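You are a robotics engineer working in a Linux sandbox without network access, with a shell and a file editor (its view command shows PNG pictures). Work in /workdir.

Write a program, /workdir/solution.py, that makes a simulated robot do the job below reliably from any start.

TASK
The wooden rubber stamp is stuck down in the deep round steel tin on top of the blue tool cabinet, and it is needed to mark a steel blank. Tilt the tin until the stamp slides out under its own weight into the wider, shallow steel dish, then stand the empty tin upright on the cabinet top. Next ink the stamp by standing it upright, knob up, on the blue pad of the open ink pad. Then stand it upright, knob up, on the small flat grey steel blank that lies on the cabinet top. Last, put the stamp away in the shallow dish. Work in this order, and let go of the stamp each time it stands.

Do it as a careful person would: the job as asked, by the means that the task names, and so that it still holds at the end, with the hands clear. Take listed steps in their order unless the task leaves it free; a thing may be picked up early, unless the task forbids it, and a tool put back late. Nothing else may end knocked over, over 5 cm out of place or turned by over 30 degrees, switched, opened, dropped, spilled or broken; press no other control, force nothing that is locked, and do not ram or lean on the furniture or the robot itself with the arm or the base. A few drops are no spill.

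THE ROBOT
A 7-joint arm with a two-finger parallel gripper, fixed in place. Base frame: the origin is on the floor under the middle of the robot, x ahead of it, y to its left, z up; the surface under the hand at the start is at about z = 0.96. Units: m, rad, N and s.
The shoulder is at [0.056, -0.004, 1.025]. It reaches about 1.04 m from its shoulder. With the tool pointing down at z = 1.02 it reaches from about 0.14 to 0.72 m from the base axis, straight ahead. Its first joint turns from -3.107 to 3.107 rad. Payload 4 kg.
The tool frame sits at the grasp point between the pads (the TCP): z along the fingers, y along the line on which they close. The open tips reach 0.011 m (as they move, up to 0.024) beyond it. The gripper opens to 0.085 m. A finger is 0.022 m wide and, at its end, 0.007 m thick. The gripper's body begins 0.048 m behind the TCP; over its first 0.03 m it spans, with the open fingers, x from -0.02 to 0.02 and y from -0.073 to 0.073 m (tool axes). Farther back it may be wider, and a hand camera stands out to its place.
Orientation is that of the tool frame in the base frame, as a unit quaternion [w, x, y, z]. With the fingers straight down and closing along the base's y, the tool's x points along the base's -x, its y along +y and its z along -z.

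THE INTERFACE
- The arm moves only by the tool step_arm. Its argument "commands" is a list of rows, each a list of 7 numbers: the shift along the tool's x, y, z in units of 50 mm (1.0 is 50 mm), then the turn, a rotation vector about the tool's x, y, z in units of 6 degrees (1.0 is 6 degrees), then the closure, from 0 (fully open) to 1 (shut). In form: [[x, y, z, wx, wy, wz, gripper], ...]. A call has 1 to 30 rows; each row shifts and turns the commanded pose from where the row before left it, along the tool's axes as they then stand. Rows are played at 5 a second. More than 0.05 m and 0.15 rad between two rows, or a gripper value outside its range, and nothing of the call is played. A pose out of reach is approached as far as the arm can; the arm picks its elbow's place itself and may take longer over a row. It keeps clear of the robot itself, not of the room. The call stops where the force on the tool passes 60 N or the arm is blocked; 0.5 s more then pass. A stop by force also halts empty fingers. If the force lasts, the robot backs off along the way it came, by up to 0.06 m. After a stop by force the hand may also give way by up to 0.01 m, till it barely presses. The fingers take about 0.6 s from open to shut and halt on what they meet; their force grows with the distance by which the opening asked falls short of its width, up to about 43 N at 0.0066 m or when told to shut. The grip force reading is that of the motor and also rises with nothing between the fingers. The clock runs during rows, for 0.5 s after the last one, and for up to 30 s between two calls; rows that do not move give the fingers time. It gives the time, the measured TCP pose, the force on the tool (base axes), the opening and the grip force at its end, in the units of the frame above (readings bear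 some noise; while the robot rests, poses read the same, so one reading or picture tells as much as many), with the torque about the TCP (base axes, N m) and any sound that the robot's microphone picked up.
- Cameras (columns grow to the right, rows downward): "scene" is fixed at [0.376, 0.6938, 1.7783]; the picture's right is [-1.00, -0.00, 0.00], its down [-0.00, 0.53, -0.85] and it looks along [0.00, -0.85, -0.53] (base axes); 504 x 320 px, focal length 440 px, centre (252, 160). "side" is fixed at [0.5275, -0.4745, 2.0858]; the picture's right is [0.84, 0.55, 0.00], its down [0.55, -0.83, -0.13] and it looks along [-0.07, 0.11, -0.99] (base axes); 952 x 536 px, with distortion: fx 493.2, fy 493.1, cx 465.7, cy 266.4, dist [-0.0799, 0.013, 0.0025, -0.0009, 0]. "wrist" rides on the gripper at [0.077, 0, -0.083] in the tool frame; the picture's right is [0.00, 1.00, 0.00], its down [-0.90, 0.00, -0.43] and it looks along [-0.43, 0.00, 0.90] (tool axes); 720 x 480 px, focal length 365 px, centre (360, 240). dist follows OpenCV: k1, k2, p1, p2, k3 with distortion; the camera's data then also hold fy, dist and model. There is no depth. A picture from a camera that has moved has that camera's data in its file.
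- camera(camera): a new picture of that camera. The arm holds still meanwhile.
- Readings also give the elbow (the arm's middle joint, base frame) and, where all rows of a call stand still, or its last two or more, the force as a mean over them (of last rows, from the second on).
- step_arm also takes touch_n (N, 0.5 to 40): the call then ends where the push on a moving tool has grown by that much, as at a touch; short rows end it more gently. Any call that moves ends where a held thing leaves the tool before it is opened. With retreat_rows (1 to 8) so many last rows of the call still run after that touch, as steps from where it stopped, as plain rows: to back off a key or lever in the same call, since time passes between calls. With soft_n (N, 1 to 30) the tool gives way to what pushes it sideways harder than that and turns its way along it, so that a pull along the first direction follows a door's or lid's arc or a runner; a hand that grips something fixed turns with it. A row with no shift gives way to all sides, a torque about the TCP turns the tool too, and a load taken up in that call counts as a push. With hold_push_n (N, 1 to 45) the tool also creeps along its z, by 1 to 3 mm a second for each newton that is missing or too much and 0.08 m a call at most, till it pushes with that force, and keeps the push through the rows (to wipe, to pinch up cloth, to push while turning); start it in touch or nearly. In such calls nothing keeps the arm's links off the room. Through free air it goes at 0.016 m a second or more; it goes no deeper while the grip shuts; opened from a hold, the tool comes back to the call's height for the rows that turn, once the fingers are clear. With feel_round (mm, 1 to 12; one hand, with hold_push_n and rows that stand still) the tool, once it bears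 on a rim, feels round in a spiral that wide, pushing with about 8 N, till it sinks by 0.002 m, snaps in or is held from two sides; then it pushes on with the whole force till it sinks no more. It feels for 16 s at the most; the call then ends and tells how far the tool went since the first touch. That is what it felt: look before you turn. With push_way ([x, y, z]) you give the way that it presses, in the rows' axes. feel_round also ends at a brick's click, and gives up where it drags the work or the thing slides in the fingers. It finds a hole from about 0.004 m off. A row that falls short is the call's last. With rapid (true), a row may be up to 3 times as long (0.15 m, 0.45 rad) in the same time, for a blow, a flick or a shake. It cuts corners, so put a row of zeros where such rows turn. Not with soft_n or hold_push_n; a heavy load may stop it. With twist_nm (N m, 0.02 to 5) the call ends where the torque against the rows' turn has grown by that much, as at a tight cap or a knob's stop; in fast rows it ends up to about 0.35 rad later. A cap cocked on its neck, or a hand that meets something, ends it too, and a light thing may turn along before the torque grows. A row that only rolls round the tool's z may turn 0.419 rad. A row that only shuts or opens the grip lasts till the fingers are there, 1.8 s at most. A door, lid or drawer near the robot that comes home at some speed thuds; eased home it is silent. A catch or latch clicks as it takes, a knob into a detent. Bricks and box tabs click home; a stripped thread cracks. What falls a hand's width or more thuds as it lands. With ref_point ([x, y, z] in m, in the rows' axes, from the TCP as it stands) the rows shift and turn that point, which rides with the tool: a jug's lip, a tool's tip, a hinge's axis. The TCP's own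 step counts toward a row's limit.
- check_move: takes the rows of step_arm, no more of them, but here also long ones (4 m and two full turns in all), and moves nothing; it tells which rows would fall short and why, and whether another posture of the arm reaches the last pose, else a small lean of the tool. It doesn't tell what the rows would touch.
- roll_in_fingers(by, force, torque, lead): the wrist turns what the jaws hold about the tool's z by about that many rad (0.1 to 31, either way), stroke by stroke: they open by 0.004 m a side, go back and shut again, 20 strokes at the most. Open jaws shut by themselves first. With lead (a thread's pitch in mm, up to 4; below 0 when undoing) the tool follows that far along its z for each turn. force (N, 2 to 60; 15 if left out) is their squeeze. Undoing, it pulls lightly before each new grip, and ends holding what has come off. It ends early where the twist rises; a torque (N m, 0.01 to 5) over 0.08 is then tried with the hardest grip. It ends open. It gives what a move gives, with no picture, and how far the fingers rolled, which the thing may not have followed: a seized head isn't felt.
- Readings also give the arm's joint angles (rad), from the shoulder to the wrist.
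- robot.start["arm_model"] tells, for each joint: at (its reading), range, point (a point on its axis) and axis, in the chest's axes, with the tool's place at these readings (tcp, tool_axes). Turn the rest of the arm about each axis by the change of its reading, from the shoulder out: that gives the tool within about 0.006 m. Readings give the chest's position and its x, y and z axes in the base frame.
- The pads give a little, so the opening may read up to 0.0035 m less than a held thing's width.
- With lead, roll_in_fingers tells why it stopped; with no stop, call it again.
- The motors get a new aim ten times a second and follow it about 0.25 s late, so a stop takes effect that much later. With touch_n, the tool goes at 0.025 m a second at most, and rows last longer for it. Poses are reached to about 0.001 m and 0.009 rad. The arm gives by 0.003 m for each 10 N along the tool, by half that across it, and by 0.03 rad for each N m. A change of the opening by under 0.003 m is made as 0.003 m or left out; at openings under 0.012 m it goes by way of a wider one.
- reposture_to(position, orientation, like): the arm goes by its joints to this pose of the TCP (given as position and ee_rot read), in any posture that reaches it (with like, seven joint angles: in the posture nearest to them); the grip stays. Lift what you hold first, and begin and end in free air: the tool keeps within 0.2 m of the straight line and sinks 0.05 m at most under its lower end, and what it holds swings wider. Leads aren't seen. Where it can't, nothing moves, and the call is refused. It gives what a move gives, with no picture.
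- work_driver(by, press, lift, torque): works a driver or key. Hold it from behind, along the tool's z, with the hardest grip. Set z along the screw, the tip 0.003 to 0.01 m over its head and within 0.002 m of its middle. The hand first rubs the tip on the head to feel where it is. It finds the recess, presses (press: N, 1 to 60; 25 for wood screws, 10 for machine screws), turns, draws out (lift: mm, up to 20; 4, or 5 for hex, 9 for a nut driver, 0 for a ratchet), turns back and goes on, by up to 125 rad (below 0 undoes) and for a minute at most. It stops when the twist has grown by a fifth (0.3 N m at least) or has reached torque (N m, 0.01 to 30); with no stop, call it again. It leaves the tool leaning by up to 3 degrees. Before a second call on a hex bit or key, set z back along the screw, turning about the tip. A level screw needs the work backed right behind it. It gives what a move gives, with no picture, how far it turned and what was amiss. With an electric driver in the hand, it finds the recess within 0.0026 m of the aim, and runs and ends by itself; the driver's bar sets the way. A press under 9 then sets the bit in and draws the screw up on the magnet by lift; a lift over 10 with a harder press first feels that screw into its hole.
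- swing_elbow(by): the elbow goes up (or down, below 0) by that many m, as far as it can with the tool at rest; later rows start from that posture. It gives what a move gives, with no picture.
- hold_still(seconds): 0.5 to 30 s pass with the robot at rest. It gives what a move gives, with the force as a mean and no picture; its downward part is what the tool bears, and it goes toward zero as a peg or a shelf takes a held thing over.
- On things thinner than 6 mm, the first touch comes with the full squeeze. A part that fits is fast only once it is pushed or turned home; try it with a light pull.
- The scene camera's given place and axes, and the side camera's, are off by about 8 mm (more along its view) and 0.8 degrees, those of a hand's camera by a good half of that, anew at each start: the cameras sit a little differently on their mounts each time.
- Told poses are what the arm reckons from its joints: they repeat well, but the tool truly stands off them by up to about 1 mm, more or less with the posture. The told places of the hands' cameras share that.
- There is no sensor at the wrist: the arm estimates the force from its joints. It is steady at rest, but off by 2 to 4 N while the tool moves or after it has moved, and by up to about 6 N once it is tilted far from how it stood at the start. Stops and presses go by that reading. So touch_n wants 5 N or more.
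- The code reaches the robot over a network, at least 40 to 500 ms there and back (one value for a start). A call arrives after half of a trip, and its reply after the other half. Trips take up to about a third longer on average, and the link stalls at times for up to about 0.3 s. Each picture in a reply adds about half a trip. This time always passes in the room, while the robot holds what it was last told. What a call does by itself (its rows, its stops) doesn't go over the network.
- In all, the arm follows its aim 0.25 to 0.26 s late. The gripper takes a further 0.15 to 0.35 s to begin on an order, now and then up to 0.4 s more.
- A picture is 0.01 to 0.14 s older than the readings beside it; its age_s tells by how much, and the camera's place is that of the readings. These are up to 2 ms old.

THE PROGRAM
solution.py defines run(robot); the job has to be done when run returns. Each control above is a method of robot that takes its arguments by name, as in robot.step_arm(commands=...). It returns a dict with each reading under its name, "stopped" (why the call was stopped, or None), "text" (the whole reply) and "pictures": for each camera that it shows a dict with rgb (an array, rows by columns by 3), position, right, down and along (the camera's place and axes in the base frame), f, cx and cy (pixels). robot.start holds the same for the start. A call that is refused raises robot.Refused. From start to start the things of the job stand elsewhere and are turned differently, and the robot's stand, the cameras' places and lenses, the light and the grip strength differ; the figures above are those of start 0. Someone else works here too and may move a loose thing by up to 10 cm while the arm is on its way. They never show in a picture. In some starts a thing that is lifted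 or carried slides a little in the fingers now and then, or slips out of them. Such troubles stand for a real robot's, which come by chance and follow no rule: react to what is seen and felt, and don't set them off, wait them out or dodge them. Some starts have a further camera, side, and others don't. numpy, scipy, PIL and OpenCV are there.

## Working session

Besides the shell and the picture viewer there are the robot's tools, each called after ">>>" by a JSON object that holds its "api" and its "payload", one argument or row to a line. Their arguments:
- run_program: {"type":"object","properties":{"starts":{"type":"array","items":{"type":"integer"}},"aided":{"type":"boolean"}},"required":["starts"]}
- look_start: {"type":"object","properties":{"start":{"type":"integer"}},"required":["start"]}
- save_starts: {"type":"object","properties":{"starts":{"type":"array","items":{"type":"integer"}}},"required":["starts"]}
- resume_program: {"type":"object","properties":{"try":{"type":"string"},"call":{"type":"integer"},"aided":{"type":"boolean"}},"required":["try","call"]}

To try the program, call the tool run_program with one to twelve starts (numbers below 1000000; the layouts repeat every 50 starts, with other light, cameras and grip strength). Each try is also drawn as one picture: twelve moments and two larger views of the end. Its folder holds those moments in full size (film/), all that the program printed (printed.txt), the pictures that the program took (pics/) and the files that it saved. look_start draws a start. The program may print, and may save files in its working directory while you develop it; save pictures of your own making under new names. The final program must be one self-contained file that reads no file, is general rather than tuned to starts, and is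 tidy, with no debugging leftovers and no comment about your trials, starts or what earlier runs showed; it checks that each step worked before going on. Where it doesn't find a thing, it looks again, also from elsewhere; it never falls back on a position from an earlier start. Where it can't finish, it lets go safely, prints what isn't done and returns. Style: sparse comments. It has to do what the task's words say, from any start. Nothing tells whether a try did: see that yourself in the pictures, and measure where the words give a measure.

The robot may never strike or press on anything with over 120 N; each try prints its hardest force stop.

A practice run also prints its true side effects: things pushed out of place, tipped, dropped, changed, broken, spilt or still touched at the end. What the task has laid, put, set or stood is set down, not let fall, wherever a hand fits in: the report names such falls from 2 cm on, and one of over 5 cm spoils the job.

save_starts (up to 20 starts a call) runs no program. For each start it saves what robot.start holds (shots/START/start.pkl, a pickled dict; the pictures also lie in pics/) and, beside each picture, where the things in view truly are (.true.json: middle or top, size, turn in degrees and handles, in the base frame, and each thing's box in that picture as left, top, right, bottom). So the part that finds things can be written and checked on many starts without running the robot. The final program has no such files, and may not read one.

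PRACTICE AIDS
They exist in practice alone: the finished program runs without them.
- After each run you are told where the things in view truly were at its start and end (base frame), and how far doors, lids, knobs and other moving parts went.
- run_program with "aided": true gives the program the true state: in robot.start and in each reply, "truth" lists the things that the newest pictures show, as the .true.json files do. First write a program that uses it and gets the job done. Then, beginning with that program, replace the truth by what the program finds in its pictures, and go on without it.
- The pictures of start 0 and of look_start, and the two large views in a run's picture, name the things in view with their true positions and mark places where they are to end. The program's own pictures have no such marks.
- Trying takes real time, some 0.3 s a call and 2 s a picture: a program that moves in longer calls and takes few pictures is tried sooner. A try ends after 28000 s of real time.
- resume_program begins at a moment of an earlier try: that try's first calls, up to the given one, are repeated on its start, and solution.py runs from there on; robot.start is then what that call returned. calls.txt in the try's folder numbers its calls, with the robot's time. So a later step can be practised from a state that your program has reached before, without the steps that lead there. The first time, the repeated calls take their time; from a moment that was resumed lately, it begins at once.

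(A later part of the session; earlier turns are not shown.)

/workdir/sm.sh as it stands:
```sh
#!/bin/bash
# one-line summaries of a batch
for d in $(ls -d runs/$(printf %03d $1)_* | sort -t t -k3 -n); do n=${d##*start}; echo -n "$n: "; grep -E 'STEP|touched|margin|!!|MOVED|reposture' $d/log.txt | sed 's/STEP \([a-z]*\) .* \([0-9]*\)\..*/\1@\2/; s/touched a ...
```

```bash
cd /workdir && cat src/f_job.py
```

```text
# ---------------------------------------------------------------- the job

GOOD_MATCH, GOOD_FIT, FAIR_FIT = 0.8, 0.5, 0.2
GRIP_WIDTHS = {PINCH_OPENING: (0.003, 0.016), KNOB_OPENING: (0.009, 0.04), OPEN: (0.066, 0.081)}
SWEEP = [(-0.15, 0.0, 0.2, 0.38), (0.15, 0.0, 0.2, 0.38), (0.0, 0.0, 0.25, 0.46),
         (0.19, -0.1, 0.14, 0.3), (0.19, 0.1, 0.14, 0.3), (-0.19, 0.1, 0.14, 0.3), (-0.19, -0.1, 0.14, 0.3)]


def apart(a, b, height=0.0):
    return norm(along(a - b, height))


class Job:
    def __init__(self, robot):
        self.robot, self.arm = robot, Arm(robot)
        self.load = self.held = self.opening = self.sighting = None
        self.tilted = self.fallen = False
        self.pours = 0
        self.balance = np.ones(3, np.float32)
        pictures = robot.start["pictures"]
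        self.picture = pictures["wrist"]
        self.told = inv(self.arm.T) @ camera_pose(self.picture)
        self.mount = calibrate([View(self.picture)], self.told)[0]
        self.room = Room(self.arm.kin, find_cabinet([self.view(self.picture), View(pictures["scene"])], 4)[0])
        self.things, self.tin_home = self.room.things, self.room.cabinet[:3, 3]
        self.shots = []  #DBG

    # moving

    def balls(self):
        return with_load(self.arm.width, self.load, self.held)

    def holds(self):
        low, high = GRIP_WIDTHS[self.opening]
        return low < self.arm.width < high

    def move(self, poses, step=0.03, angle=0.12, **options):
        arrived = self.arm.move(poses, step, angle, **options)
        if self.load and not self.holds():
            raise Trouble(f"the {self.load} has slipped out of the fingers")
        if not arrived:
            raise Trouble(f"the arm did not get there ({self.arm.stopped or 'it fell short'})")

    def rise(self, room):
        """Go straight up till the hand and its load are that far over everything."""
        lowest = placed(self.arm.T, self.balls())[:, 2].min()
        if lowest < TOP + room:
            self.arm.move([self.arm.kin.drawn_in(raised(self.arm.T, h), 0.0) if h > 0.06 else raised(self.arm.T, h)
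                           for h in np.linspace(0, TOP + room - lowest, 5)[1:]])

    def untwist(self):
        """Take up an easy posture of the arm, high over the cabinet."""
        self.rise(0.17)
        posture = plan_posture(self.room, self.arm.q, self.balls(), self.headings())
        if posture is not None:
            self.arm.reposture(posture)

    def plan(self, what, planner, *options):
        """The plan for the first option that has one, if need be from another posture."""
        for last in (False, True):
            for option in options:
                plan = planner(self.room, self.arm, *option)
                if plan is not None:
                    return plan
            if not last:
                self.untwist()
        raise Trouble(f"there is no way to {what}")

    def grasp(self, name, grasp, opening, away=UP):
        """Go in on a thing, grip it and lift it."""
        self.move([grasp], 0.006, touch_n=10)
        self.arm.grip(0.0)
        self.opening, self.sighting = opening, None
        if not self.holds():
            self.arm.grip(opening)
            raise Trouble(f"the fingers missed the {name}")
        self.load, self.held = name, inv(self.arm.T) @ self.things.pop(name)
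        self.move([pose(0.03 * away) @ self.arm.T], 0.01)

    def set_down(self, put, slack=0.012):
        """Lower the load till it bears, let go and draw back."""
        self.move([raised(put, 0.012 + slack)], 0.006, touch_n=8)
        for _ in range(3):
            self.arm.move([raised(put, -slack)], 0.001, touch_n=6)
            if not self.holds():
                raise Trouble(f"the {self.load} has slipped out of the fingers")
            if self.arm.force[2] > 2 or self.arm.T[2, 3] < put[2, 3] + 0.003:
                break
        log('  touched at', (self.arm.T[2, 3] - put[2, 3]) * 1000)  #DBG
        if not self.arm.stopped or self.arm.T[2, 3] < put[2, 3] - 0.0065:
            raise Trouble(f"the {self.load} met nothing to stand on")
        self.let_go()

    def let_go(self):
        self.arm.grip(self.opening + 0.006 * (self.load == "stamp"))
        self.things[self.load], self.load = self.arm.T @ self.held, None
        self.move([raised(self.arm.T, 0.05)], 0.012)

    def recover(self):
        self.room.failed_at.append(self.arm.T)
        self.sighting = None
        if self.load and not self.holds():
            self.fallen = self.load == "tin"
            self.things[self.load], self.load = standing(*(self.arm.T @ self.held)[:2, 3]), None
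        self.rise(0.04 if self.load else 0.16 if self.fallen else 0.12)

    # looking

    def view(self, picture):
        hand = camera_pose(picture) @ inv(self.told)
        return View(picture, hand @ self.mount, hand, self.arm.width)

    def snap(self):
        reply = self.robot.camera(camera="wrist")
        self.picture = reply["pictures"]["wrist"]
        self.shots.append((self.picture, self.mount, self.told, self.arm.width, self.load, self.held, reply.get('truth'), self.balance))  #DBG
        log('picture', len(self.shots), *[(t['name'][-5:], t['centre'], t['yaw'], t['tilt'], t.get('handles')) for t in reply.get('truth', []) if t['name'] in ('rubber stamp', 'scrap tin')])  #DBG
        return self.view(self.picture)

    def past_load(self, view):
        if not self.load:
            return view
        return view.past(apply(view.hand @ self.held, TIN_POINTS if self.load == "tin" else STAMP_POINTS))

    def headings(self):
        """The ways in which the hand may be turned: a pinched tin upright, else the camera looking down."""
        if self.load and self.opening == PINCH_OPENING:
            return turn(2, YAWS) @ pose(R=self.held[:3, :3].T)
        return LOOKING_DOWN

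    def look(self, point, radius, distance, side=UP):
        if not self.load and self.arm.width < OPEN - 0.005:
            self.rise(0.11)
            self.arm.grip(OPEN)
        if not self.load and abs(self.arm.q[2]) > 0.8:
            self.untwist()
        view = self.past_load(self.view(self.picture))
        option = self.balls(), view, self.headings(), point, radius, distance, side
        self.move(self.plan("look there", plan_look, option))
        view = self.past_load(self.snap())
        self.notice_moves(view)
        return view

    def find(self, view, name, reach=0.13, least_seen=0.7):
        if name in LEVELS and "stamp" in self.things:
            view = view.past(apply(self.things["stamp"], STAMP_POINTS))
        return find(view, name, self.room.cabinet, self.things, self.things.get(name), reach, least_seen)

    def notice_moves(self, view):
        for name in SHAPES:
            if name in self.things and in_sight(view, name, self.things[name]) > 0.3:
                T, match = self.find(view, name)
                if match > 0.9 and in_sight(view, name, T) > 0.7 and apart(T, self.things[name]) > 0.012:
                    log('MOVED', name)  #DBG
                    self.things[name] = T

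    def still_there(self, view, name):
        if name and in_sight(view, name, self.things[name]) > 0.12 and self.find(view, name, 0.006, 0.1)[1] < 0.45:
            raise Trouble(f"the {name} is no longer where it was")

    def sweep(self, around=None):
        spots = [((self.room.cabinet @ [x, y, 0.02, 1])[:3], radius, distance) for x, y, radius, distance in SWEEP]
        if around is not None:
            spots = [(around, 0.17, 0.36)] + sorted(spots, key=lambda spot: norm(spot[0] - around) - spot[2])
        return spots

    def survey(self):
        """Look over the cabinet, the least seen part first, till the things are found."""
        self.untwist()
        pictures, matches, spots, views = [self.picture], {}, self.sweep(), []

        def seen(spot):
            points = spot[0] + np.vstack([ring(spot[1] * k, n=16) for k in (0.3, 0.6, 0.9)])
            return np.minimum(sum(sample(blur(view.free, 15), view.project(points)) > 0.95 for view in views), 2).mean()

        for n in range(len(spots)):
            self.look(*spots.pop(0 if n < 2 else np.argmin([seen(spot) for spot in spots])))
            pictures.append(self.picture)
            if n == 0:
                continue
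            self.mount = calibrate([View(p) for p in pictures], self.told)[0]
            views = [self.view(p) for p in pictures]
            self.room.cabinet = find_cabinet(views, 3)[0]
            self.balance = white_balance(views, self.room.cabinet)
            log('cabinet', self.room.cabinet[:2, 3], bearing(self.room.cabinet[:3, 0]) / DEG)  #DBG
            for name in SHAPES:
                for view in views[1:] if n == 1 else views[-1:]:
                    T, match = find(view, name, self.room.cabinet, self.things)
                    if match > matches.get(name, GOOD_MATCH):
                        self.things[name], matches[name] = T, match
            if len(self.things) == len(SHAPES) or n > 1 and set(SHAPES) - set(self.things) == {"tape"}:
                return
        raise Trouble("not found: " + ", ".join(set(SHAPES) - set(self.things) - {"tape"}))

    def locate(self, name):
        """Look at a thing from close by, and search for it if it has gone."""
        height = SHAPES[name][1] * UP
        spots = self.sweep(self.things[name][:3, 3] if name in self.things else None)
        for _ in range(len(spots) + 3):
            known = self.things.get(name)
            if known is None and not spots:
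                break
            view = self.look(*(spots.pop(0) if known is None else (known[:3, 3] + height, 0.085, 0.24)))
            T, match = self.find(view, name)
            self.things.pop(name, None)
            if match > (0.6 if known is not None and apart(T, known) < 0.008 else GOOD_MATCH):
                self.things[name] = T
                if known is not None and apart(T, known) < 0.04:
                    return view
        raise Trouble(f"the {name} is not to be found")

    def spot_stamp(self, view):
        best, most = None, GOOD_FIT
        for uv in wood_spots(view, self.balance):
            point = view.on_plane(uv, TOP + 0.035)
            if most < 0.8 and self.room.on_cabinet(point):
                level = TOP + LEVELS.get(self.room.under(point), 0)
                T, quality = spot_stamp(view, self.balance, view.on_plane(uv, level + 0.025), level)
                if quality > most:
                    best, most = T, quality
        return best

    def locate_stamp(self):
        known = self.things.get("stamp")
        spots = self.sweep(None if known is None else known[:3, 3])
        for _ in range(len(spots) + 3):
            if known is None and not spots:
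                break
            middle = None if known is None else along(known, STAMP_MIDDLE)
            view = self.look(*(spots.pop(0) if known is None else (middle, 0.07, 0.21)))
            before, known = known, self.spot_stamp(view)
            if known is not None:
                self.things["stamp"] = known
                if before is not None and apart(known, before, STAMP_MIDDLE) < 0.05:
                    self.sighting = Silhouette(view, self.balance, along(known, STAMP_MIDDLE))
                    return view
        raise Trouble("the stamp is not to be found")

    def refit(self):
        """See how the load sits in the fingers."""
        view = self.snap()
        if self.load == "tin":
            spread = np.array([0.004, 0.001, 0.004, 0.03, 0.1, 0.05])
            T, quality = fit_tin(view, view.hand @ self.held, spread, view.hand)
        else:
            T, quality = fit_held_stamp(view, self.balance, self.held)
        if quality < (GOOD_FIT if self.load == "tin" else FAIR_FIT):
            raise Trouble(f"the {self.load} is not seen in the fingers")
        self.held = inv(view.hand) @ T
        return self.past_load(view)

    # the tin

    def take_tin(self):
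        way, grasp = self.plan("grip the tin for pouring", plan_pinch, ())
        self.move(way)
        self.arm.grip(PINCH_OPENING)
        T, match = self.find(self.snap(), "tin", 0.015, 0.5)
        if match < 0.7:
            raise Trouble("the tin is no longer where it was")
        grasp, self.things["tin"] = T @ inv(self.things["tin"]) @ grasp, T
        self.tin_home = T[:3, 3]
        self.move([raised(grasp, 0.03)])
        self.grasp("tin", grasp, PINCH_OPENING)

    def seek_fallen_tin(self):
        """Look over the cabinet, then at both ends of what may be the tin; gives the pictures."""
        spots, views = self.sweep(self.things.get("tin", self.things["dish"])[:3, 3]), []
        while spots:
            views += [self.look(*spot) for spot in spots[:4]]
            del spots[:4]
            guesses = likely_tins(views, self.room.without("tin"))
            tin, quality = fit_fallen_tin(views, self.room.without("tin"), guesses)
            for _ in range(3):
                self.things["tin"] = before = tin
                views += [self.look(along(T, TIN_H / 2), 0.08, 0.28, T[:3, 2]) for T in both_ways(tin)]
                tin, quality = fit_fallen_tin(views, self.room.without("tin"), both_ways(tin) + guesses)
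                if apart(tin, before, TIN_H / 2) < 0.02:
                    break
            if quality > GOOD_FIT:
                self.things["tin"] = tin
                return views
        raise Trouble("the fallen tin is not to be found")

    def retrieve_tin(self):
        views = self.seek_fallen_tin()
        for _ in range(3):
            tin = self.things["tin"]
            way, grasp, opening = self.plan("grip the fallen tin", plan_retrieve, (PINCH_OPENING,), (OPEN,))
            self.arm.grip(opening)
            self.move(way)
            views.append(self.snap())
            self.things["tin"] = T = fit_fallen_tin(views[-3:], self.room.without("tin"), both_ways(tin))[0]
            if apart(T, tin, TIN_H) < 0.008:
                back = (way[-1] - grasp)[:3, 3]
                self.grasp("tin", pose(along(T - tin, TIN_H)) @ grasp, opening, 0.7 * (UP + back / norm(back)))
                return
        raise Trouble("the fallen tin does not lie as it seemed to")

    def lay_tin(self):
        """Lay the tin, held by its ends, where its wall can be pinched."""
        way, put = self.plan("lay the tin down", plan_set_down, ("tin", self.held, OPEN, *lying_goals(self.room)))
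        self.move(way, 0.025, 0.1)
        self.set_down(put)

    def pour(self):
        self.refit()
        self.locate("dish")
        way, path = self.plan("pour", plan_pour, (self.held, STEEPEST + 12 * min(self.pours, 2)))
        tins = path @ self.held
        self.move([*way, *path[1:POUR_FROM + 1]], 0.025, 0.1)
        self.still_there(self.refit(), "dish")
        path, merit = clear_pour(self.room, tins @ inv(self.held), self.held)
        if merit < 0:
            raise Trouble("the tin has shifted in the fingers")
        self.tilted = True
        self.move(path[POUR_FROM + 1:], 0.008, 0.035)
        self.robot.hold_still(seconds=1.0)
        self.pours += 1
        self.snap()  #DBG
        away = shift(*(-0.03 * tins[-1, :2, 2]), 0.03)
        self.move([away @ path[-1]], 0.008)
        self.snap()  #DBG
        self.move(raised(path[-3::-2], 0.04), 0.03, 0.14)

    def in_dish(self, stamp):
        return stamp is not None and apart(stamp, self.things["dish"], STAMP_MIDDLE) < DISH_R

    def empty_tin(self):
        view = self.stand_tin()
        if self.tilted and not wood_in_tin(view, self.balance, self.things["tin"]):
            self.things.setdefault("stamp", self.things["dish"])
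            self.locate_stamp()
            if not self.in_dish(self.things["stamp"]):
                print("the stamp has landed beside the dish")
                self.bring("dish")
            return
        self.take_tin()
        self.pour()
        stamp = self.spot_stamp(self.locate("dish"))
        if not self.in_dish(stamp):
            raise Trouble("the stamp is not seen in the dish")
        self.things["stamp"] = stamp

    def stand_tin(self):
        """Set the tin down if it is held or has fallen, and look at it."""
        for _ in range(3):
            if self.fallen and not self.load:
                self.retrieve_tin()
            if self.load and self.opening == OPEN:
                self.lay_tin()
        if self.load == "tin":
            self.refit()
            goals = tin_goals(self.room, self.tin_home)
            way, put = self.plan("set the tin down", plan_set_down, ("tin", self.held, PINCH_OPENING, *goals))
            goal = put @ self.held
            self.move(way, 0.025, 0.1)
            self.refit()
            self.set_down(upright_at(goal, self.arm.T @ self.held) @ inv(self.held))
        self.fallen = True
        view = self.locate("tin")
        self.fallen = False
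        return view

    # the stamp

    def aims(self, name, stamp):
        """Where the stamp is to go; failing that, where it would be easier to grip."""
        return [standing_goals(self.room, name), spare_goals(self.room, stamp, True),
                spare_goals(self.room, stamp, False)]

    def take_stamp(self, name):
        stamp = self.things["stamp"]
        aims = self.aims(name, stamp)
        options = [(KNOB, *goals) for goals in aims] + [(NECK, *aims[-1])]
        way, grasp = self.plan("grip the stamp", plan_pick, *options)
        self.move(way)
        self.arm.grip(KNOB_OPENING)
        second = Silhouette(self.snap(), self.balance, along(stamp, STAMP_MIDDLE))
        T, quality = fit_stamp([self.sighting, second], rolled(stamp),
                               np.array([0.003, 0.003, 0.0015, 0.08, 0.08, 0.08]), 40.0)
        self.things["stamp"] = T
        if quality < FAIR_FIT or apart(T, stamp, KNOB) > 0.008:
            raise Trouble("the stamp is no longer where it was")
        grasp = pose(along(T - stamp, KNOB)) @ grasp
        grasp = raised(grasp, self.room.lift_needed(grasp[None], hand_balls(KNOB_OPENING), 0.0, ["stamp"])[0])
        self.move([raised(grasp, 0.035)])
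        self.grasp("stamp", grasp, KNOB_OPENING)

    def put_stamp(self, name):
        self.refit()
        options = [("stamp", self.held, KNOB_OPENING, *goals) for goals in self.aims(name, self.arm.T @ self.held)]
        way, put = self.plan("set the stamp down", plan_set_down, *options)
        goal = put @ self.held
        self.move(way, 0.025, 0.1)
        self.still_there(self.refit(), self.room.under(along(goal, STAMP_MIDDLE)))
        if norm(rotvec(goal @ inv(self.held) @ inv(put))) > 0.2:
            raise Trouble("the stamp has turned in the fingers")
        self.set_down(goal @ inv(self.held))

    def rests_on(self, name, view):
        stamp = self.things["stamp"]
        T, match = self.find(view, name, 0.13, 0.4)
        if match > 0.7 and in_sight(view, name, T) > 0.7:
            self.things[name] = T
        if name == "dish":
            return self.in_dish(stamp) and along(stamp, 0.01)[2] < TOP + DISH_H
        corners = np.abs(apply(inv(self.things[name]) @ stamp, box(0.029, 0.014, [0.0])))[:, :2]
        log('  margin', name, (np.array(SHAPES[name][0]) / 2 - corners).min(0) * 1000, tilt(stamp) / DEG)  #DBG
        return tilt(stamp) < 12 * DEG and np.all(corners < np.array(SHAPES[name][0]) / 2 + 0.002)

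    def bring(self, name):
        for _ in range(4):
            if not self.load and self.sighting is None:
                self.locate_stamp()
            self.locate(name)
            if not self.load:
                self.take_stamp(name)
            self.put_stamp(name)
            if self.rests_on(name, self.locate_stamp()):
                return
        raise Trouble(f"the stamp does not rest on the {name}")

    # the whole

    def persist(self, step, tries=7):
        self.room.failed_at.clear()
        for _ in range(tries):
            try:
                step()
                return True
            except (Trouble, self.robot.Refused) as trouble:
                print(trouble)
                self.recover()
        return False

    def give_up(self):
        if self.load:
            try:
                self.stand_tin() if self.load == "tin" else self.put_stamp("dish")
            except (Trouble, self.robot.Refused):
                self.recover()
        if self.load:
            self.arm.move([raised(self.arm.T, TOP - placed(self.arm.T, self.balls())[:, 2].min() - 0.01)],
                          0.003, touch_n=6)
            self.arm.grip(self.opening)
            self.load = None
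        self.rise(0.12)


def run(robot):
    job = Job(robot)
    steps = [("find the things", job.survey),
             ("pour the stamp into the dish", job.empty_tin),
             ("stand the tin on the cabinet", job.stand_tin),
             ("ink the stamp", lambda: job.bring("pad")),
             ("stand the stamp on the blank", lambda: job.bring("blank")),
             ("put the stamp in the dish", lambda: job.bring("dish"))]
    for n, (_, step) in enumerate(steps):
        log('STEP', steps[n][0], job.arm.reply['t'])  #DBG
        if not job.persist(step):
            job.give_up()
            print("Not done:", "; ".join(name for name, _ in steps[n:]))
            pickle.dump(job.shots, open('shots.pkl', 'wb'))  #DBG
            return
        if n == STOP_AFTER: break  #DBG
    pickle.dump(job.shots, open('shots.pkl', 'wb'))  #DBG
    print("Done.")
```

>>> {"api": "run_program", "payload": {
  "starts": [200,202,204,206,207,209,211,213,215,216,217,218]
}}

```text
start 200: the program ran to its end; ended at 343 s after 131 calls; force stops 0; side effects: none; picture: runs/021_start200/film.png
truly, at the start (base frame, m): scrap tin middle [0.55, -0.268, 0.997], turned -90.0 degrees; steel parts dish middle [0.509, -0.46, 0.981], turned -95.0 degrees; tool cabinet top top [0.476, -0.42, 0.96], turned -90.0 degrees; rubber stamp middle [0.55, -0.268, 1.003], turned -90.0 degrees; ink pad middle [0.348, -0.536, 0.968], turned 1.0 degrees; short steel blank middle [0.38, -0.257, 0.964], turned -77.0 degrees; top tool cabinet drawer middle [0.377, -0.42, 0.872], slid to 0.0 (shut 0.0, open 0.375)
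truly, at the end (base frame, m): scrap tin middle [0.555, -0.263, 0.997], turned -92.0 degrees; steel parts dish middle [0.509, -0.46, 0.981], turned -95.0 degrees; tool cabinet top top [0.476, -0.42, 0.96], turned -90.0 degrees; rubber stamp middle [0.508, -0.459, 1.013], turned 104.0 degrees; ink pad middle [0.348, -0.536, 0.968], turned 1.0 degrees; short steel blank middle [0.38, -0.257, 0.964], turned -77.0 degrees; masking tape middle [0.61, -0.618, 0.972], turned -90.0 degrees; top tool cabinet drawer middle [0.377, -0.42, 0.872], slid to 0.0 (shut 0.0, open 0.375); second tool cabinet drawer middle [0.377, -0.42, 0.779], slid to 0.0 (shut 0.0, open 0.375); third tool cabinet drawer middle [0.377, -0.42, 0.685], slid to 0.0 (shut 0.0, open 0.375)
truly, parts that move: top tool cabinet drawer slides from 0 (shut) to 375 (open) mm: 0 at the start, 0 to 0 on the way, 0 at the end; second tool cabinet drawer slides from 0 (shut) to 375 (open) mm: 0 at the start, 0 to 0 on the way, 0 at the end; third tool cabinet drawer slides from 0 (shut) to 375 (open) mm: 0 at the start, 0 to 0 on the way, 0 at the end; fourth tool cabinet drawer slides from 0 (shut) to 375 (open) mm: 0 at the start, 0 to 0 on the way, 0 at the end
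Done.

start 202: the program ran to its end; ended at 290 s after 111 calls; force stops 0; side effects: none; picture: runs/021_start202/film.png
truly, at the start (base frame, m): scrap tin middle [0.55, -0.175, 0.997], turned -90.0 degrees; steel parts dish middle [0.499, -0.332, 0.981], turned 86.0 degrees; tool cabinet top top [0.476, -0.37, 0.96], turned -90.0 degrees; rubber stamp middle [0.55, -0.175, 1.003], turned -90.0 degrees; ink pad middle [0.401, -0.544, 0.968], turned -105.0 degrees; short steel blank middle [0.347, -0.343, 0.964], turned -47.0 degrees
truly, at the end (base frame, m): scrap tin middle [0.566, -0.134, 0.997], turned -77.0 degrees; steel parts dish middle [0.499, -0.332, 0.981], turned 86.0 degrees; tool cabinet top top [0.476, -0.37, 0.96], turned -90.0 degrees; rubber stamp middle [0.498, -0.332, 1.013], turned -46.0 degrees; ink pad middle [0.401, -0.544, 0.968], turned -104.0 degrees; short steel blank middle [0.347, -0.343, 0.964], turned -47.0 degrees; top tool cabinet drawer middle [0.377, -0.37, 0.872], slid to 0.0 (shut 0.0, open 0.375); masking tape middle [0.61, -0.525, 0.972], turned -90.0 degrees; second tool cabinet drawer middle [0.377, -0.37, 0.779], slid to 0.0 (shut 0.0, open 0.375)
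truly, parts that move: top tool cabinet drawer slides from 0 (shut) to 375 (open) mm: 0 at the start, 0 to 0 on the way, 0 at the end; second tool cabinet drawer slides from 0 (shut) to 375 (open) mm: 0 at the start, 0 to 0 on the way, 0 at the end; third tool cabinet drawer slides from 0 (shut) to 375 (open) mm: 0 at the start, 0 to 0 on the way, 0 at the end; fourth tool cabinet drawer slides from 0 (shut) to 375 (open) mm: 0 at the start, 0 to 0 on the way, 0 at the end
Done.

start 204: the program ran to its end; ended at 284 s after 115 calls; force stops 0; side effects: none; picture: runs/021_start204/film.png
truly, at the start (base frame, m): scrap tin middle [0.55, -0.116, 0.997], turned -90.0 degrees; steel parts dish middle [0.505, -0.299, 0.981], turned -89.0 degrees; tool cabinet top top [0.476, -0.37, 0.96], turned -90.0 degrees; rubber stamp middle [0.55, -0.116, 1.003], turned -90.0 degrees; ink pad middle [0.34, -0.404, 0.968], turned 87.0 degrees; short steel blank middle [0.314, -0.098, 0.964], turned 124.0 degrees; top tool cabinet drawer middle [0.377, -0.37, 0.872], slid to 0.0 (shut 0.0, open 0.375)
truly, at the end (base frame, m): scrap tin middle [0.55, -0.126, 0.997], turned -106.0 degrees; steel parts dish middle [0.505, -0.299, 0.981], turned -89.0 degrees; tool cabinet top top [0.476, -0.37, 0.96], turned -90.0 degrees; rubber stamp middle [0.503, -0.297, 1.013], turned 76.0 degrees; ink pad middle [0.341, -0.405, 0.968], turned 87.0 degrees; short steel blank middle [0.314, -0.098, 0.964], turned 124.0 degrees; masking tape middle [0.61, -0.466, 0.972], turned -90.0 degrees; top tool cabinet drawer middle [0.377, -0.37, 0.872], slid to 0.0 (shut 0.0, open 0.375); second tool cabinet drawer middle [0.377, -0.37, 0.779], slid to 0.0 (shut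 0.0, open 0.375)
truly, parts that move: top tool cabinet drawer slides from 0 (shut) to 375 (open) mm: 0 at the start, 0 to 0 on the way, 0 at the end; second tool cabinet drawer slides from 0 (shut) to 375 (open) mm: 0 at the start, 0 to 0 on the way, 0 at the end
Done.

start 206: the program ran to its end; ended at 282 s after 102 calls; force stops 0; side effects: none; picture: runs/021_start206/film.png
truly, at the start (base frame, m): scrap tin middle [0.6, 0.15, 0.997], turned -90.0 degrees; steel parts dish middle [0.625, -0.022, 0.981], turned -73.0 degrees; tool cabinet top top [0.526, -0.02, 0.96], turned -90.0 degrees; rubber stamp middle [0.6, 0.15, 1.003], turned -90.0 degrees; ink pad middle [0.436, -0.248, 0.968], turned 92.0 degrees; short steel blank middle [0.359, -0.014, 0.964], turned 142.0 degrees
truly, at the end (base frame, m): scrap tin middle [0.595, 0.176, 0.997], turned -75.0 degrees; steel parts dish middle [0.625, -0.022, 0.981], turned -73.0 degrees; tool cabinet top top [0.526, -0.02, 0.96], turned -90.0 degrees; rubber stamp middle [0.623, -0.023, 1.013], turned -31.0 degrees; ink pad middle [0.436, -0.248, 0.968], turned 92.0 degrees; short steel blank middle [0.359, -0.014, 0.964], turned 142.0 degrees; masking tape middle [0.66, -0.2, 0.972], turned -90.0 degrees; top tool cabinet drawer middle [0.427, -0.02, 0.872], slid to 0.0 (shut 0.0, open 0.375); second tool cabinet drawer middle [0.427, -0.02, 0.779], slid to 0.0 (shut 0.0, open 0.375)
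truly, parts that move: top tool cabinet drawer slides from 0 (shut) to 375 (open) mm: 0 at the start, 0 to 0 on the way, 0 at the end; second tool cabinet drawer slides from 0 (shut) to 375 (open) mm: 0 at the start, 0 to 0 on the way, 0 at the end; third tool cabinet drawer slides from 0 (shut) to 375 (open) mm: 0 at the start, 0 to 0 on the way, 0 at the end; fourth tool cabinet drawer slides from 0 (shut) to 375 (open) mm: 0 at the start, 0 to 0 on the way, 0 at the end
Done.

start 207: the program ran to its end; ended at 243 s after 103 calls; force stops 0; side effects: none; picture: runs/021_start207/film.png
truly, at the start (base frame, m): scrap tin middle [0.55, -0.157, 0.997], turned -90.0 degrees; steel parts dish middle [0.508, -0.317, 0.981], turned -17.0 degrees; tool cabinet top top [0.476, -0.42, 0.96], turned -90.0 degrees; rubber stamp middle [0.55, -0.157, 1.003], turned -90.0 degrees; ink pad middle [0.417, -0.56, 0.968], turned -148.0 degrees; short steel blank middle [0.352, -0.33, 0.964], turned -76.0 degrees
truly, at the end (base frame, m): scrap tin middle [0.562, -0.176, 0.997], turned -85.0 degrees; steel parts dish middle [0.508, -0.317, 0.981], turned -17.0 degrees; tool cabinet top top [0.476, -0.42, 0.96], turned -90.0 degrees; rubber stamp middle [0.509, -0.315, 1.013], turned 119.0 degrees; ink pad middle [0.417, -0.561, 0.968], turned -148.0 degrees; short steel blank middle [0.352, -0.33, 0.964], turned -76.0 degrees; masking tape middle [0.61, -0.507, 0.972], turned -90.0 degrees; top tool cabinet drawer middle [0.377, -0.42, 0.872], slid to 0.0 (shut 0.0, open 0.375); second tool cabinet drawer middle [0.377, -0.42, 0.779], slid to 0.0 (shut 0.0, open 0.375)
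truly, parts that move: top tool cabinet drawer slides from 0 (shut) to 375 (open) mm: 0 at the start, 0 to 0 on the way, 0 at the end; second tool cabinet drawer slides from 0 (shut) to 375 (open) mm: 0 at the start, 0 to 0 on the way, 0 at the end; third tool cabinet drawer slides from 0 (shut) to 375 (open) mm: 0 at the start, 0 to 0 on the way, 0 at the end; fourth tool cabinet drawer slides from 0 (shut) to 375 (open) mm: 0 at the start, 0 to 0 on the way, 0 at the end
Done.

start 209: the program ran to its end; ended at 305 s after 126 calls; force stops 0; side effects: none; picture: runs/021_start209/film.png
truly, at the start (base frame, m): scrap tin middle [0.6, -0.215, 0.997], turned -90.0 degrees; steel parts dish middle [0.529, -0.39, 0.981], turned 177.0 degrees; tool cabinet top top [0.526, -0.37, 0.96], turned -90.0 degrees; rubber stamp middle [0.6, -0.215, 1.003], turned -90.0 degrees; ink pad middle [0.397, -0.583, 0.968], turned 122.0 degrees; short steel blank middle [0.386, -0.294, 0.964], turned 53.0 degrees
truly, at the end (base frame, m): scrap tin middle [0.613, -0.196, 0.997], turned -92.0 degrees; steel parts dish middle [0.529, -0.39, 0.981], turned 177.0 degrees; tool cabinet top top [0.526, -0.37, 0.96], turned -90.0 degrees; rubber stamp middle [0.53, -0.389, 1.013], turned -105.0 degrees; ink pad middle [0.397, -0.583, 0.968], turned 122.0 degrees; short steel blank middle [0.386, -0.294, 0.964], turned 53.0 degrees; top tool cabinet drawer middle [0.427, -0.37, 0.872], slid to 0.0 (shut 0.0, open 0.375); masking tape middle [0.66, -0.565, 0.972], turned -90.0 degrees
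truly, parts that move: top tool cabinet drawer slides from 0 (shut) to 375 (open) mm: 0 at the start, 0 to 0 on the way, 0 at the end; second tool cabinet drawer slides from 0 (shut) to 375 (open) mm: 0 at the start, 0 to 0 on the way, 0 at the end
Done.

start 211: the program ran to its end; ended at 267 s after 117 calls; force stops 0; side effects: none; picture: runs/021_start211/film.png
truly, at the start (base frame, m): scrap tin middle [0.55, -0.185, 0.997], turned -90.0 degrees; steel parts dish middle [0.586, -0.36, 0.981], turned 6.0 degrees; tool cabinet top top [0.476, -0.32, 0.96], turned -90.0 degrees; rubber stamp middle [0.55, -0.185, 1.003], turned -90.0 degrees; ink pad middle [0.367, -0.502, 0.968], turned 137.0 degrees; short steel blank middle [0.294, -0.098, 0.964], turned 99.0 degrees
truly, at the end (base frame, m): scrap tin middle [0.546, -0.16, 0.997], turned -39.0 degrees; steel parts dish middle [0.586, -0.36, 0.981], turned 6.0 degrees; tool cabinet top top [0.476, -0.32, 0.96], turned -90.0 degrees; rubber stamp middle [0.586, -0.359, 1.013], turned 105.0 degrees; ink pad middle [0.367, -0.502, 0.968], turned 137.0 degrees; short steel blank middle [0.294, -0.098, 0.964], turned 99.0 degrees; masking tape middle [0.61, -0.535, 0.972], turned -90.0 degrees; top tool cabinet drawer middle [0.377, -0.32, 0.872], slid to 0.0 (shut 0.0, open 0.375); second tool cabinet drawer middle [0.377, -0.32, 0.779], slid to 0.0 (shut 0.0, open 0.375)
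truly, parts that move: top tool cabinet drawer slides from 0 (shut) to 375 (open) mm: 0 at the start, 0 to 0 on the way, 0 at the end; second tool cabinet drawer slides from 0 (shut) to 375 (open) mm: 0 at the start, 0 to 0 on the way, 0 at the end; third tool cabinet drawer slides from 0 (shut) to 375 (open) mm: 0 at the start, 0 to 0 on the way, 0 at the end; fourth tool cabinet drawer slides from 0 (shut) to 375 (open) mm: 0 at the start, 0 to 0 on the way, 0 at the end
the stamp has slipped out of the fingers
Done.

start 213: the program ran to its end; ended at 358 s after 123 calls; force stops 0; side effects: none; picture: runs/021_start213/film.png
truly, at the start (base frame, m): scrap tin middle [0.6, -0.226, 0.997], turned -90.0 degrees; steel parts dish middle [0.594, -0.399, 0.981], turned 95.0 degrees; tool cabinet top top [0.526, -0.37, 0.96], turned -90.0 degrees; rubber stamp middle [0.6, -0.226, 1.003], turned -90.0 degrees; ink pad middle [0.384, -0.495, 0.968], turned -172.0 degrees; short steel blank middle [0.362, -0.149, 0.964], turned 0.0 degrees; top tool cabinet drawer middle [0.427, -0.37, 0.872], slid to 0.0 (shut 0.0, open 0.375)
truly, at the end (base frame, m): scrap tin middle [0.6, -0.193, 0.997], turned 55.0 degrees; steel parts dish middle [0.594, -0.399, 0.981], turned 95.0 degrees; tool cabinet top top [0.526, -0.37, 0.96], turned -90.0 degrees; rubber stamp middle [0.594, -0.399, 1.013], turned 148.0 degrees; ink pad middle [0.384, -0.495, 0.968], turned -172.0 degrees; short steel blank middle [0.362, -0.149, 0.964], turned 0.0 degrees; masking tape middle [0.66, -0.576, 0.972], turned -90.0 degrees; top tool cabinet drawer middle [0.427, -0.37, 0.872], slid to 0.0 (shut 0.0, open 0.375); second tool cabinet drawer middle [0.427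, -0.37, 0.779], slid to 0.0 (shut 0.0, open 0.375); third tool cabinet drawer middle [0.427, -0.37, 0.685], slid to 0.0 (shut 0.0, open 0.375)
truly, parts that move: top tool cabinet drawer slides from 0 (shut) to 375 (open) mm: 0 at the start, 0 to 0 on the way, 0 at the end; second tool cabinet drawer slides from 0 (shut) to 375 (open) mm: 0 at the start, 0 to 0 on the way, 0 at the end; third tool cabinet drawer slides from 0 (shut) to 375 (open) mm: 0 at the start, 0 to 0 on the way, 0 at the end
the arm did not get there (it fell short)
the pad is no longer where it was
Done.

start 215: the program ran to its end; ended at 380 s after 163 calls; force stops 0; side effects: none; picture: runs/021_start215/film.png
truly, at the start (base frame, m): scrap tin middle [0.6, -0.213, 0.997], turned -90.0 degrees; steel parts dish middle [0.617, -0.389, 0.981], turned -10.0 degrees; tool cabinet top top [0.526, -0.37, 0.96], turned -90.0 degrees; rubber stamp middle [0.6, -0.213, 1.003], turned -90.0 degrees; ink pad middle [0.427, -0.549, 0.968], turned -32.0 degrees; short steel blank middle [0.415, -0.296, 0.964], turned -139.0 degrees; top tool cabinet drawer middle [0.427, -0.37, 0.872], slid to 0.0 (shut 0.0, open 0.375)
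truly, at the end (base frame, m): scrap tin middle [0.592, -0.186, 0.997], turned -76.0 degrees; steel parts dish middle [0.617, -0.389, 0.981], turned -10.0 degrees; tool cabinet top top [0.526, -0.37, 0.96], turned -90.0 degrees; rubber stamp middle [0.613, -0.388, 1.013], turned -16.0 degrees; ink pad middle [0.427, -0.549, 0.968], turned -32.0 degrees; short steel blank middle [0.414, -0.296, 0.964], turned -139.0 degrees; masking tape middle [0.66, -0.563, 0.972], turned -90.0 degrees; top tool cabinet drawer middle [0.427, -0.37, 0.872], slid to 0.0 (shut 0.0, open 0.375)
truly, parts that move: top tool cabinet drawer slides from 0 (shut) to 375 (open) mm: 0 at the start, 0 to 0 on the way, 0 at the end; second tool cabinet drawer slides from 0 (shut) to 375 (open) mm: 0 at the start, 0 to 0 on the way, 0 at the end
the stamp has slipped out of the fingers
Done.

start 216: the program ran to its end; ended at 364 s after 144 calls; force stops 0; side effects: none; picture: runs/021_start216/film.png
truly, at the start (base frame, m): scrap tin middle [0.6, -0.116, 0.997], turned -90.0 degrees; steel parts dish middle [0.615, -0.295, 0.981], turned 177.0 degrees; tool cabinet top top [0.526, -0.37, 0.96], turned -90.0 degrees; rubber stamp middle [0.6, -0.116, 1.003], turned -90.0 degrees; ink pad middle [0.433, -0.606, 0.968], turned 158.0 degrees; short steel blank middle [0.441, -0.27, 0.964], turned 149.0 degrees
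truly, at the end (base frame, m): scrap tin middle [0.603, -0.124, 0.997], turned -96.0 degrees; steel parts dish middle [0.615, -0.295, 0.981], turned 177.0 degrees; tool cabinet top top [0.526, -0.37, 0.96], turned -90.0 degrees; rubber stamp middle [0.614, -0.294, 1.013], turned -30.0 degrees; ink pad middle [0.434, -0.606, 0.968], turned 158.0 degrees; short steel blank middle [0.441, -0.27, 0.964], turned 149.0 degrees; masking tape middle [0.66, -0.466, 0.972], turned -90.0 degrees; top tool cabinet drawer middle [0.427, -0.37, 0.872], slid to 0.0 (shut 0.0, open 0.375); second tool cabinet drawer middle [0.427, -0.37, 0.779], slid to 0.0 (shut 0.0, open 0.375)
truly, parts that move: top tool cabinet drawer slides from 0 (shut) to 375 (open) mm: 0 at the start, 0 to 0 on the way, 0 at the end; second tool cabinet drawer slides from 0 (shut) to 375 (open) mm: 0 at the start, 0 to 0 on the way, 0 at the end; third tool cabinet drawer slides from 0 (shut) to 375 (open) mm: 0 at the start, 0 to 0 on the way, 0 at the end; fourth tool cabinet drawer slides from 0 (shut) to 375 (open) mm: 0 at the start, 0 to 0 on the way, 0 at the end
the stamp has slipped out of the fingers
Done.

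start 217: the program ran to its end; ended at 313 s after 126 calls; force stops 0; side effects: none; picture: runs/021_start217/film.png
truly, at the start (base frame, m): scrap tin middle [0.55, -0.118, 0.997], turned -90.0 degrees; steel parts dish middle [0.592, -0.29, 0.981], turned 111.0 degrees; tool cabinet top top [0.476, -0.37, 0.96], turned -90.0 degrees; rubber stamp middle [0.55, -0.118, 1.003], turned -90.0 degrees; ink pad middle [0.42, -0.549, 0.968], turned -148.0 degrees; short steel blank middle [0.36, -0.27, 0.964], turned -171.0 degrees
truly, at the end (base frame, m): scrap tin middle [0.546, -0.128, 0.997], turned -117.0 degrees; steel parts dish middle [0.592, -0.29, 0.981], turned 111.0 degrees; tool cabinet top top [0.476, -0.37, 0.96], turned -90.0 degrees; rubber stamp middle [0.592, -0.29, 1.013], turned -165.0 degrees; ink pad middle [0.42, -0.549, 0.968], turned -148.0 degrees; short steel blank middle [0.36, -0.27, 0.964], turned -171.0 degrees; masking tape middle [0.61, -0.468, 0.972], turned -90.0 degrees; top tool cabinet drawer middle [0.377, -0.37, 0.872], slid to 0.0 (shut 0.0, open 0.375); second tool cabinet drawer middle [0.377, -0.37, 0.779], slid to 0.0 (shut 0.0, open 0.375)
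truly, parts that move: top tool cabinet drawer slides from 0 (shut) to 375 (open) mm: 0 at the start, 0 to 0 on the way, 0 at the end; second tool cabinet drawer slides from 0 (shut) to 375 (open) mm: 0 at the start, 0 to 0 on the way, 0 at the end; third tool cabinet drawer slides from 0 (shut) to 375 (open) mm: 0 at the start, 0 to 0 on the way, 0 at the end
Done.

start 218: the program ran to its end; ended at 273 s after 103 calls; force stops 0; side effects: none; picture: runs/021_start218/film.png
truly, at the start (base frame, m): scrap tin middle [0.55, -0.145, 0.997], turned -90.0 degrees; steel parts dish middle [0.411, -0.395, 0.981], turned -74.0 degrees; tool cabinet top top [0.476, -0.42, 0.96], turned -90.0 degrees; rubber stamp middle [0.55, -0.142, 1.003], turned -90.0 degrees; ink pad middle [0.403, -0.638, 0.968], turned 138.0 degrees; short steel blank middle [0.419, -0.219, 0.964], turned 17.0 degrees
truly, at the end (base frame, m): scrap tin middle [0.598, -0.181, 0.997], turned -62.0 degrees; steel parts dish middle [0.411, -0.395, 0.981], turned -74.0 degrees; tool cabinet top top [0.476, -0.42, 0.96], turned -90.0 degrees; rubber stamp middle [0.41, -0.395, 1.013], turned 180.0 degrees; ink pad middle [0.403, -0.638, 0.968], turned 138.0 degrees; short steel blank middle [0.419, -0.219, 0.964], turned 17.0 degrees; top tool cabinet drawer middle [0.377, -0.42, 0.872], slid to 0.0 (shut 0.0, open 0.375); masking tape middle [0.61, -0.491, 0.972], turned -90.0 degrees; second tool cabinet drawer middle [0.377, -0.42, 0.779], slid to 0.0 (shut 0.0, open 0.375); third tool cabinet drawer middle [0.377, -0.42, 0.685], slid to 0.0 (shut 0.0, open 0.375)
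truly, parts that move: top tool cabinet drawer slides from 0 (shut) to 375 (open) mm: 0 at the start, 0 to 0 on the way, 0 at the end; second tool cabinet drawer slides from 0 (shut) to 375 (open) mm: 0 at the start, 0 to 0 on the way, 0 at the end; third tool cabinet drawer slides from 0 (shut) to 375 (open) mm: 0 at the start, 0 to 0 on the way, 0 at the end; fourth tool cabinet drawer slides from 0 (shut) to 375 (open) mm: 0 at the start, 0 to 0 on the way, 0 at the end
Done.
```

```bash
cd /workdir && ./sm.sh 21; cat lg.sh; grep -n -B12 -A6 '!!' runs/021_start213/log.txt | cut -c1-260
```

```text
200: find@0 RP pour@12 stand@76 t-0 ink@101 t1 RP p(-129,-52,89) t0 p(20,17,0) stand@227 t1 RP b(20,10,0) put@298 t1 !Done. 
202: find@0 RP pour@13 stand@76 t-0 ink@102 t3 RP p(17,10,1) stand@165 t1 RP b(18,7,0) put@248 t2 !Done. 
204: find@0 RP pour@10 stand@68 t2 ink@90 t3 RP p(20,16,0) stand@154 t2 RP b(20,9,0) put@227 t0 RP !Done. 
206: find@0 RP pour@14 stand@84 t1 ink@111 t0 p(19,15,0) stand@178 t0 b(18,9,1) put@231 t1 !Done. 
207: find@0 RP pour@16 stand@76 t1 ink@98 t0 p(17,9,0) stand@154 t-0 b(19,9,0) put@202 t0 !Done. 
209: find@0 RP pour@11 stand@72 t3 ink@96 t1 RP p(-81,-172,0) t2 p(20,17,0) stand@210 t0 b(20,10,0) put@264 t0 !Done. 
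211: find@0 RP pour@14 stand@70 t2 ink@91 !stamp SLIP t2 p(20,16,0) stand@171 t1 b(19,10,0) put@221 t2 !Done. 
213: find@0 RP pour@39 !arm did not get there (it fell short) t-0 RP stand@131 ink@136 !pad is no longer where it was t-0 p(15,15,1) stand@226 t2 RP b(19,9,0) put@295 t1 RP !Done. 
215: find@0 RP pour@11 stand@68 t0 ink@89 t-2 p(-53,-210,89) t0 p(19,16,0) stand@206 t1 b(19,9,0) put@254 !stamp SLIP t0 t-0 !Done. 
216: find@0 RP pour@38 stand@96 t2 ink@120 t2 p(-18,-319,0) t2 p(19,16,1) stand@238 !stamp SLIP t4 b(19,8,1) put@321 t2 !Done. 
217: find@0 RP pour@17 stand@77 t2 ink@102 t0 p(-268,-90,88) t4 p(20,16,1) stand@206 t1 RP b(19,9,0) put@267 t-0 !Done. 
218: find@0 RP pour@12 stand@81 t2 ink@108 t4 p(18,11,0) stand@169 t-2 b(18,10,0) put@226 t-0 !Done. 
#!/bin/bash
# usage: lg.sh RUN_START [from] [to]
d=$(python3 -c "from vw import rd; print(rd('$1'))")
sed 's/ q \[[^]]*\]//; s/ dq [0-9.]*//; s/, None)/)/g; s/\[(.mean force.*//; s/; the commanded.*//' $d/log.txt | sed -n "/${2:-.}/,/${3:-XXXX}/p" | cut -c1-${W:-190}
75-  choose plan_pour 81 tried 1 comfort 0.352 cost 0.045
76-  move 20 t 74.4 at [0.528, -0.494, 1.131] miss 1.7 0.009 q [-0.71, 0.61, -0.16, 0.91, 0.53, 1.25, -0.34] dq 0.02 F [0.4, 2.2, 0.6] w 0.006
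77-  move 19 t 79.2 at [0.602, -0.457, 1.111] miss 1.2 0.01 q [-0.56, 0.66, -0.26, 1.04, 0.94, 1.16, 0.79] dq 0.01 F [-0.2, 1.0, 2.6] w 0.005
78-picture 9
79-  tin fit [0.087, 0.822, 6.54] [-0.778, 6.888, 1.006] 0.942 centre [0.558, -0.469, 1.059] 74.753
80-  find dish [0.596, -0.402] 0.0 0.951
81-  move 15 t 84.2 at [0.62, -0.417, 1.092] miss 1.5 0.006 q [-0.27, 0.74, -0.07, 1.25, 1.33, 1.23, 0.56] dq 0.01 F [3.1, -0.2, -0.7] w 0.005
82-  move 14 t 87.9 at [0.622, -0.415, 1.076] miss 0.7 0.005 q [-0.14, 0.9, 0.08, 1.35, 1.61, 1.37, 0.36] dq 0.01 F [3.2, 2.4, -1.7] w 0.005
83-picture 10
84-  move 5 t 92.3 at [0.609, -0.439, 1.106] miss 1.3 0.005 q [-0.18, 0.85, 0.09, 1.35, 1.62, 1.33, 0.41] dq 0.01 F [2.4, 3.0, -2.2] w 0.005
85-picture 11
86-  move 25 t 97.2 at [0.565, -0.474, 1.18] miss 60.4 1.344 q [-0.54, 0.96, -0.2, 0.03, 0.73, 1.85, 0.82] dq 1.04 F [0.7, 2.5, 1.7] w 0.005 [('out of reach, approached as far as the arm can', 'row 15 (row 15: joint 4 at its end (1 is at the shoulder); short b
87:!! the arm did not get there (it fell short)
88-picture 12
89-  tin fit [0.043, 0.015, 0.583] [0.162, -0.064, 0.334] 0.964 centre [0.537, -0.453, 1.12] 55.861
90-  choose plan_set_down 379 tried 1 comfort 0.221 cost 0.483
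91-  move 19 t 103.3 at [0.641, -0.226, 1.08] miss 1.3 0.005 q [-0.96, 0.97, -0.92, 0.7, -0.03, 1.59, 1.46] dq 0.03 F [-1.8, 2.1, 0.9] w 0.005
92-picture 13
93-  tin fit [-0.913, -0.009, 1.006] [0.188, -0.847, 0.741] 0.969 centre [0.601, -0.192, 1.033] 1.34
--
137-  move 1 t 156.8 at [0.607, -0.388, 1.042] miss 0.7 0.002 q [-0.24, 0.94, 0.6, 0.56, 0.02, 1.61, -1.86] dq 0.02 F [-0.3, 0.8, -0.7] w 0.044
138-  move 6 t 159.3 at [0.608, -0.389, 1.006] miss 1.1 0.006 q [-0.22, 0.95, 0.59, 0.66, 0.02, 1.5, -1.89] dq 0.01 F [1.0, 0.1, 1.7] w 0.044
139-  grip 0.0 0.031 26.7 [1.2, -0.1, 2.3] [('mean force', [1.2, -0.11, 1.87])]
140-  move 4 t 163.1 at [0.607, -0.388, 1.036] miss 0.8 0.0 q [-0.25, 0.95, 0.59, 0.56, 0.02, 1.6, -1.86] dq 0.02 F [1.1, 1.0, -0.3] w 0.031
141-picture 19
142-  stamp fit [0.589, -0.408, 1.02] [0.606, -0.394, 1.019] tilt 93 yaw 131 xz 0.037 q 0.929 [3208, 3058, 3061, 2982, 2985, 3019, 3065, 2938, 2978]
143-  choose plan_set_down 5 tried 1 comfort 0.32 cost 0.351
144-  move 25 t 170.7 at [0.494, -0.416, 1.06] miss 0.5 0.006 q [-0.17, 0.83, 0.47, 0.97, 0.56, 1.51, -0.4] dq 0.04 F [0.2, 1.2, 0.7] w 0.031
145-  move 25 t 176.6 at [0.38, -0.442, 1.073] miss 0.6 0.009 q [-0.18, 0.42, 0.33, 1.93, 1.39, 0.97, 0.93] dq 0.02 F [1.5, 2.0, -1.8] w 0.031
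146-picture 20
147-  stamp fit [0.381, -0.46, 1.047] [0.379, -0.458, 1.069] tilt 7 yaw 9 xz 0.054 q 0.817 [3048, 2918, 2895, 2846, 2812, 2895, 2846, 2763, 2719]
148-  find pad [0.38, -0.456] 5.0 0.4
149:!! the pad is no longer where it was
150-  choose plan_look 398 tried 1 comfort 0.413 cost 0.889
151-  move 16 t 183.7 at [0.304, -0.436, 1.105] miss 1.5 0.006 q [-0.33, 0.32, 0.41, 1.58, 0.66, 1.18, 0.41] dq 0.01 F [1.1, 2.2, 0.2] w 0.031
152-  move 16 t 187.8 at [0.226, -0.428, 1.135] miss 1.1 0.009 q [-0.6, 0.04, 0.6, 1.63, 0.03, 1.06, -0.12] dq 0.02 F [1.5, 1.6, 0.4] w 0.031
153-picture 21
154-  find pad [0.375, -0.46] 8.0 0.999
155-  find pad [0.375, -0.46] 8.0 0.999
--
250-  grip 0.085 0.085 0.1 [0.6, 1.9, 1.1] [('mean force', [0.66, 1.88, 1.2])]
251-  move 4 t 350.9 at [0.59, -0.399, 1.139] miss 0.8 0.002 q [-0.87, 0.83, -0.92, 0.49, 0.7, 1.69, -0.1] dq 0.03 F [0.6, 2.4, 0.0] w 0.085
252-  choose plan_posture 63 tried 1 comfort 0.564 cost 0.075
253-  reposture [-0.645, 0.246, -0.0, 1.138, 0.263, 1.417, -0.66] [-0.648, 0.244, 0.003, 1.14, 0.258, 1.412, -0.653] 354.4
254-  choose plan_look 397 tried 1 comfort 0.552 cost 0.04
255-  move 10 t 357.4 at [0.579, -0.377, 1.105] miss 1.4 0.008 q [-0.55, 0.53, -0.04, 1.04, 0.26, 1.21, -0.58] dq 0.03 F [-1.4, 1.4, 1.1] w 0.085
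256-picture 34
257-  find tape [0.655, -0.564] 0.0 0.479
258-  find pad [0.377, -0.464] 9.0 0.8
259-  find dish [0.592, -0.4] 0.0 0.976
260-  stamp fit [0.593, -0.4, 1.014] [0.593, -0.4, 1.036] tilt 1 yaw 149 xz 0.001 q 0.979 [3512, 2334, 2589]
261-  find dish [0.592, -0.4] 0.0 0.976
262:!! Done.
```

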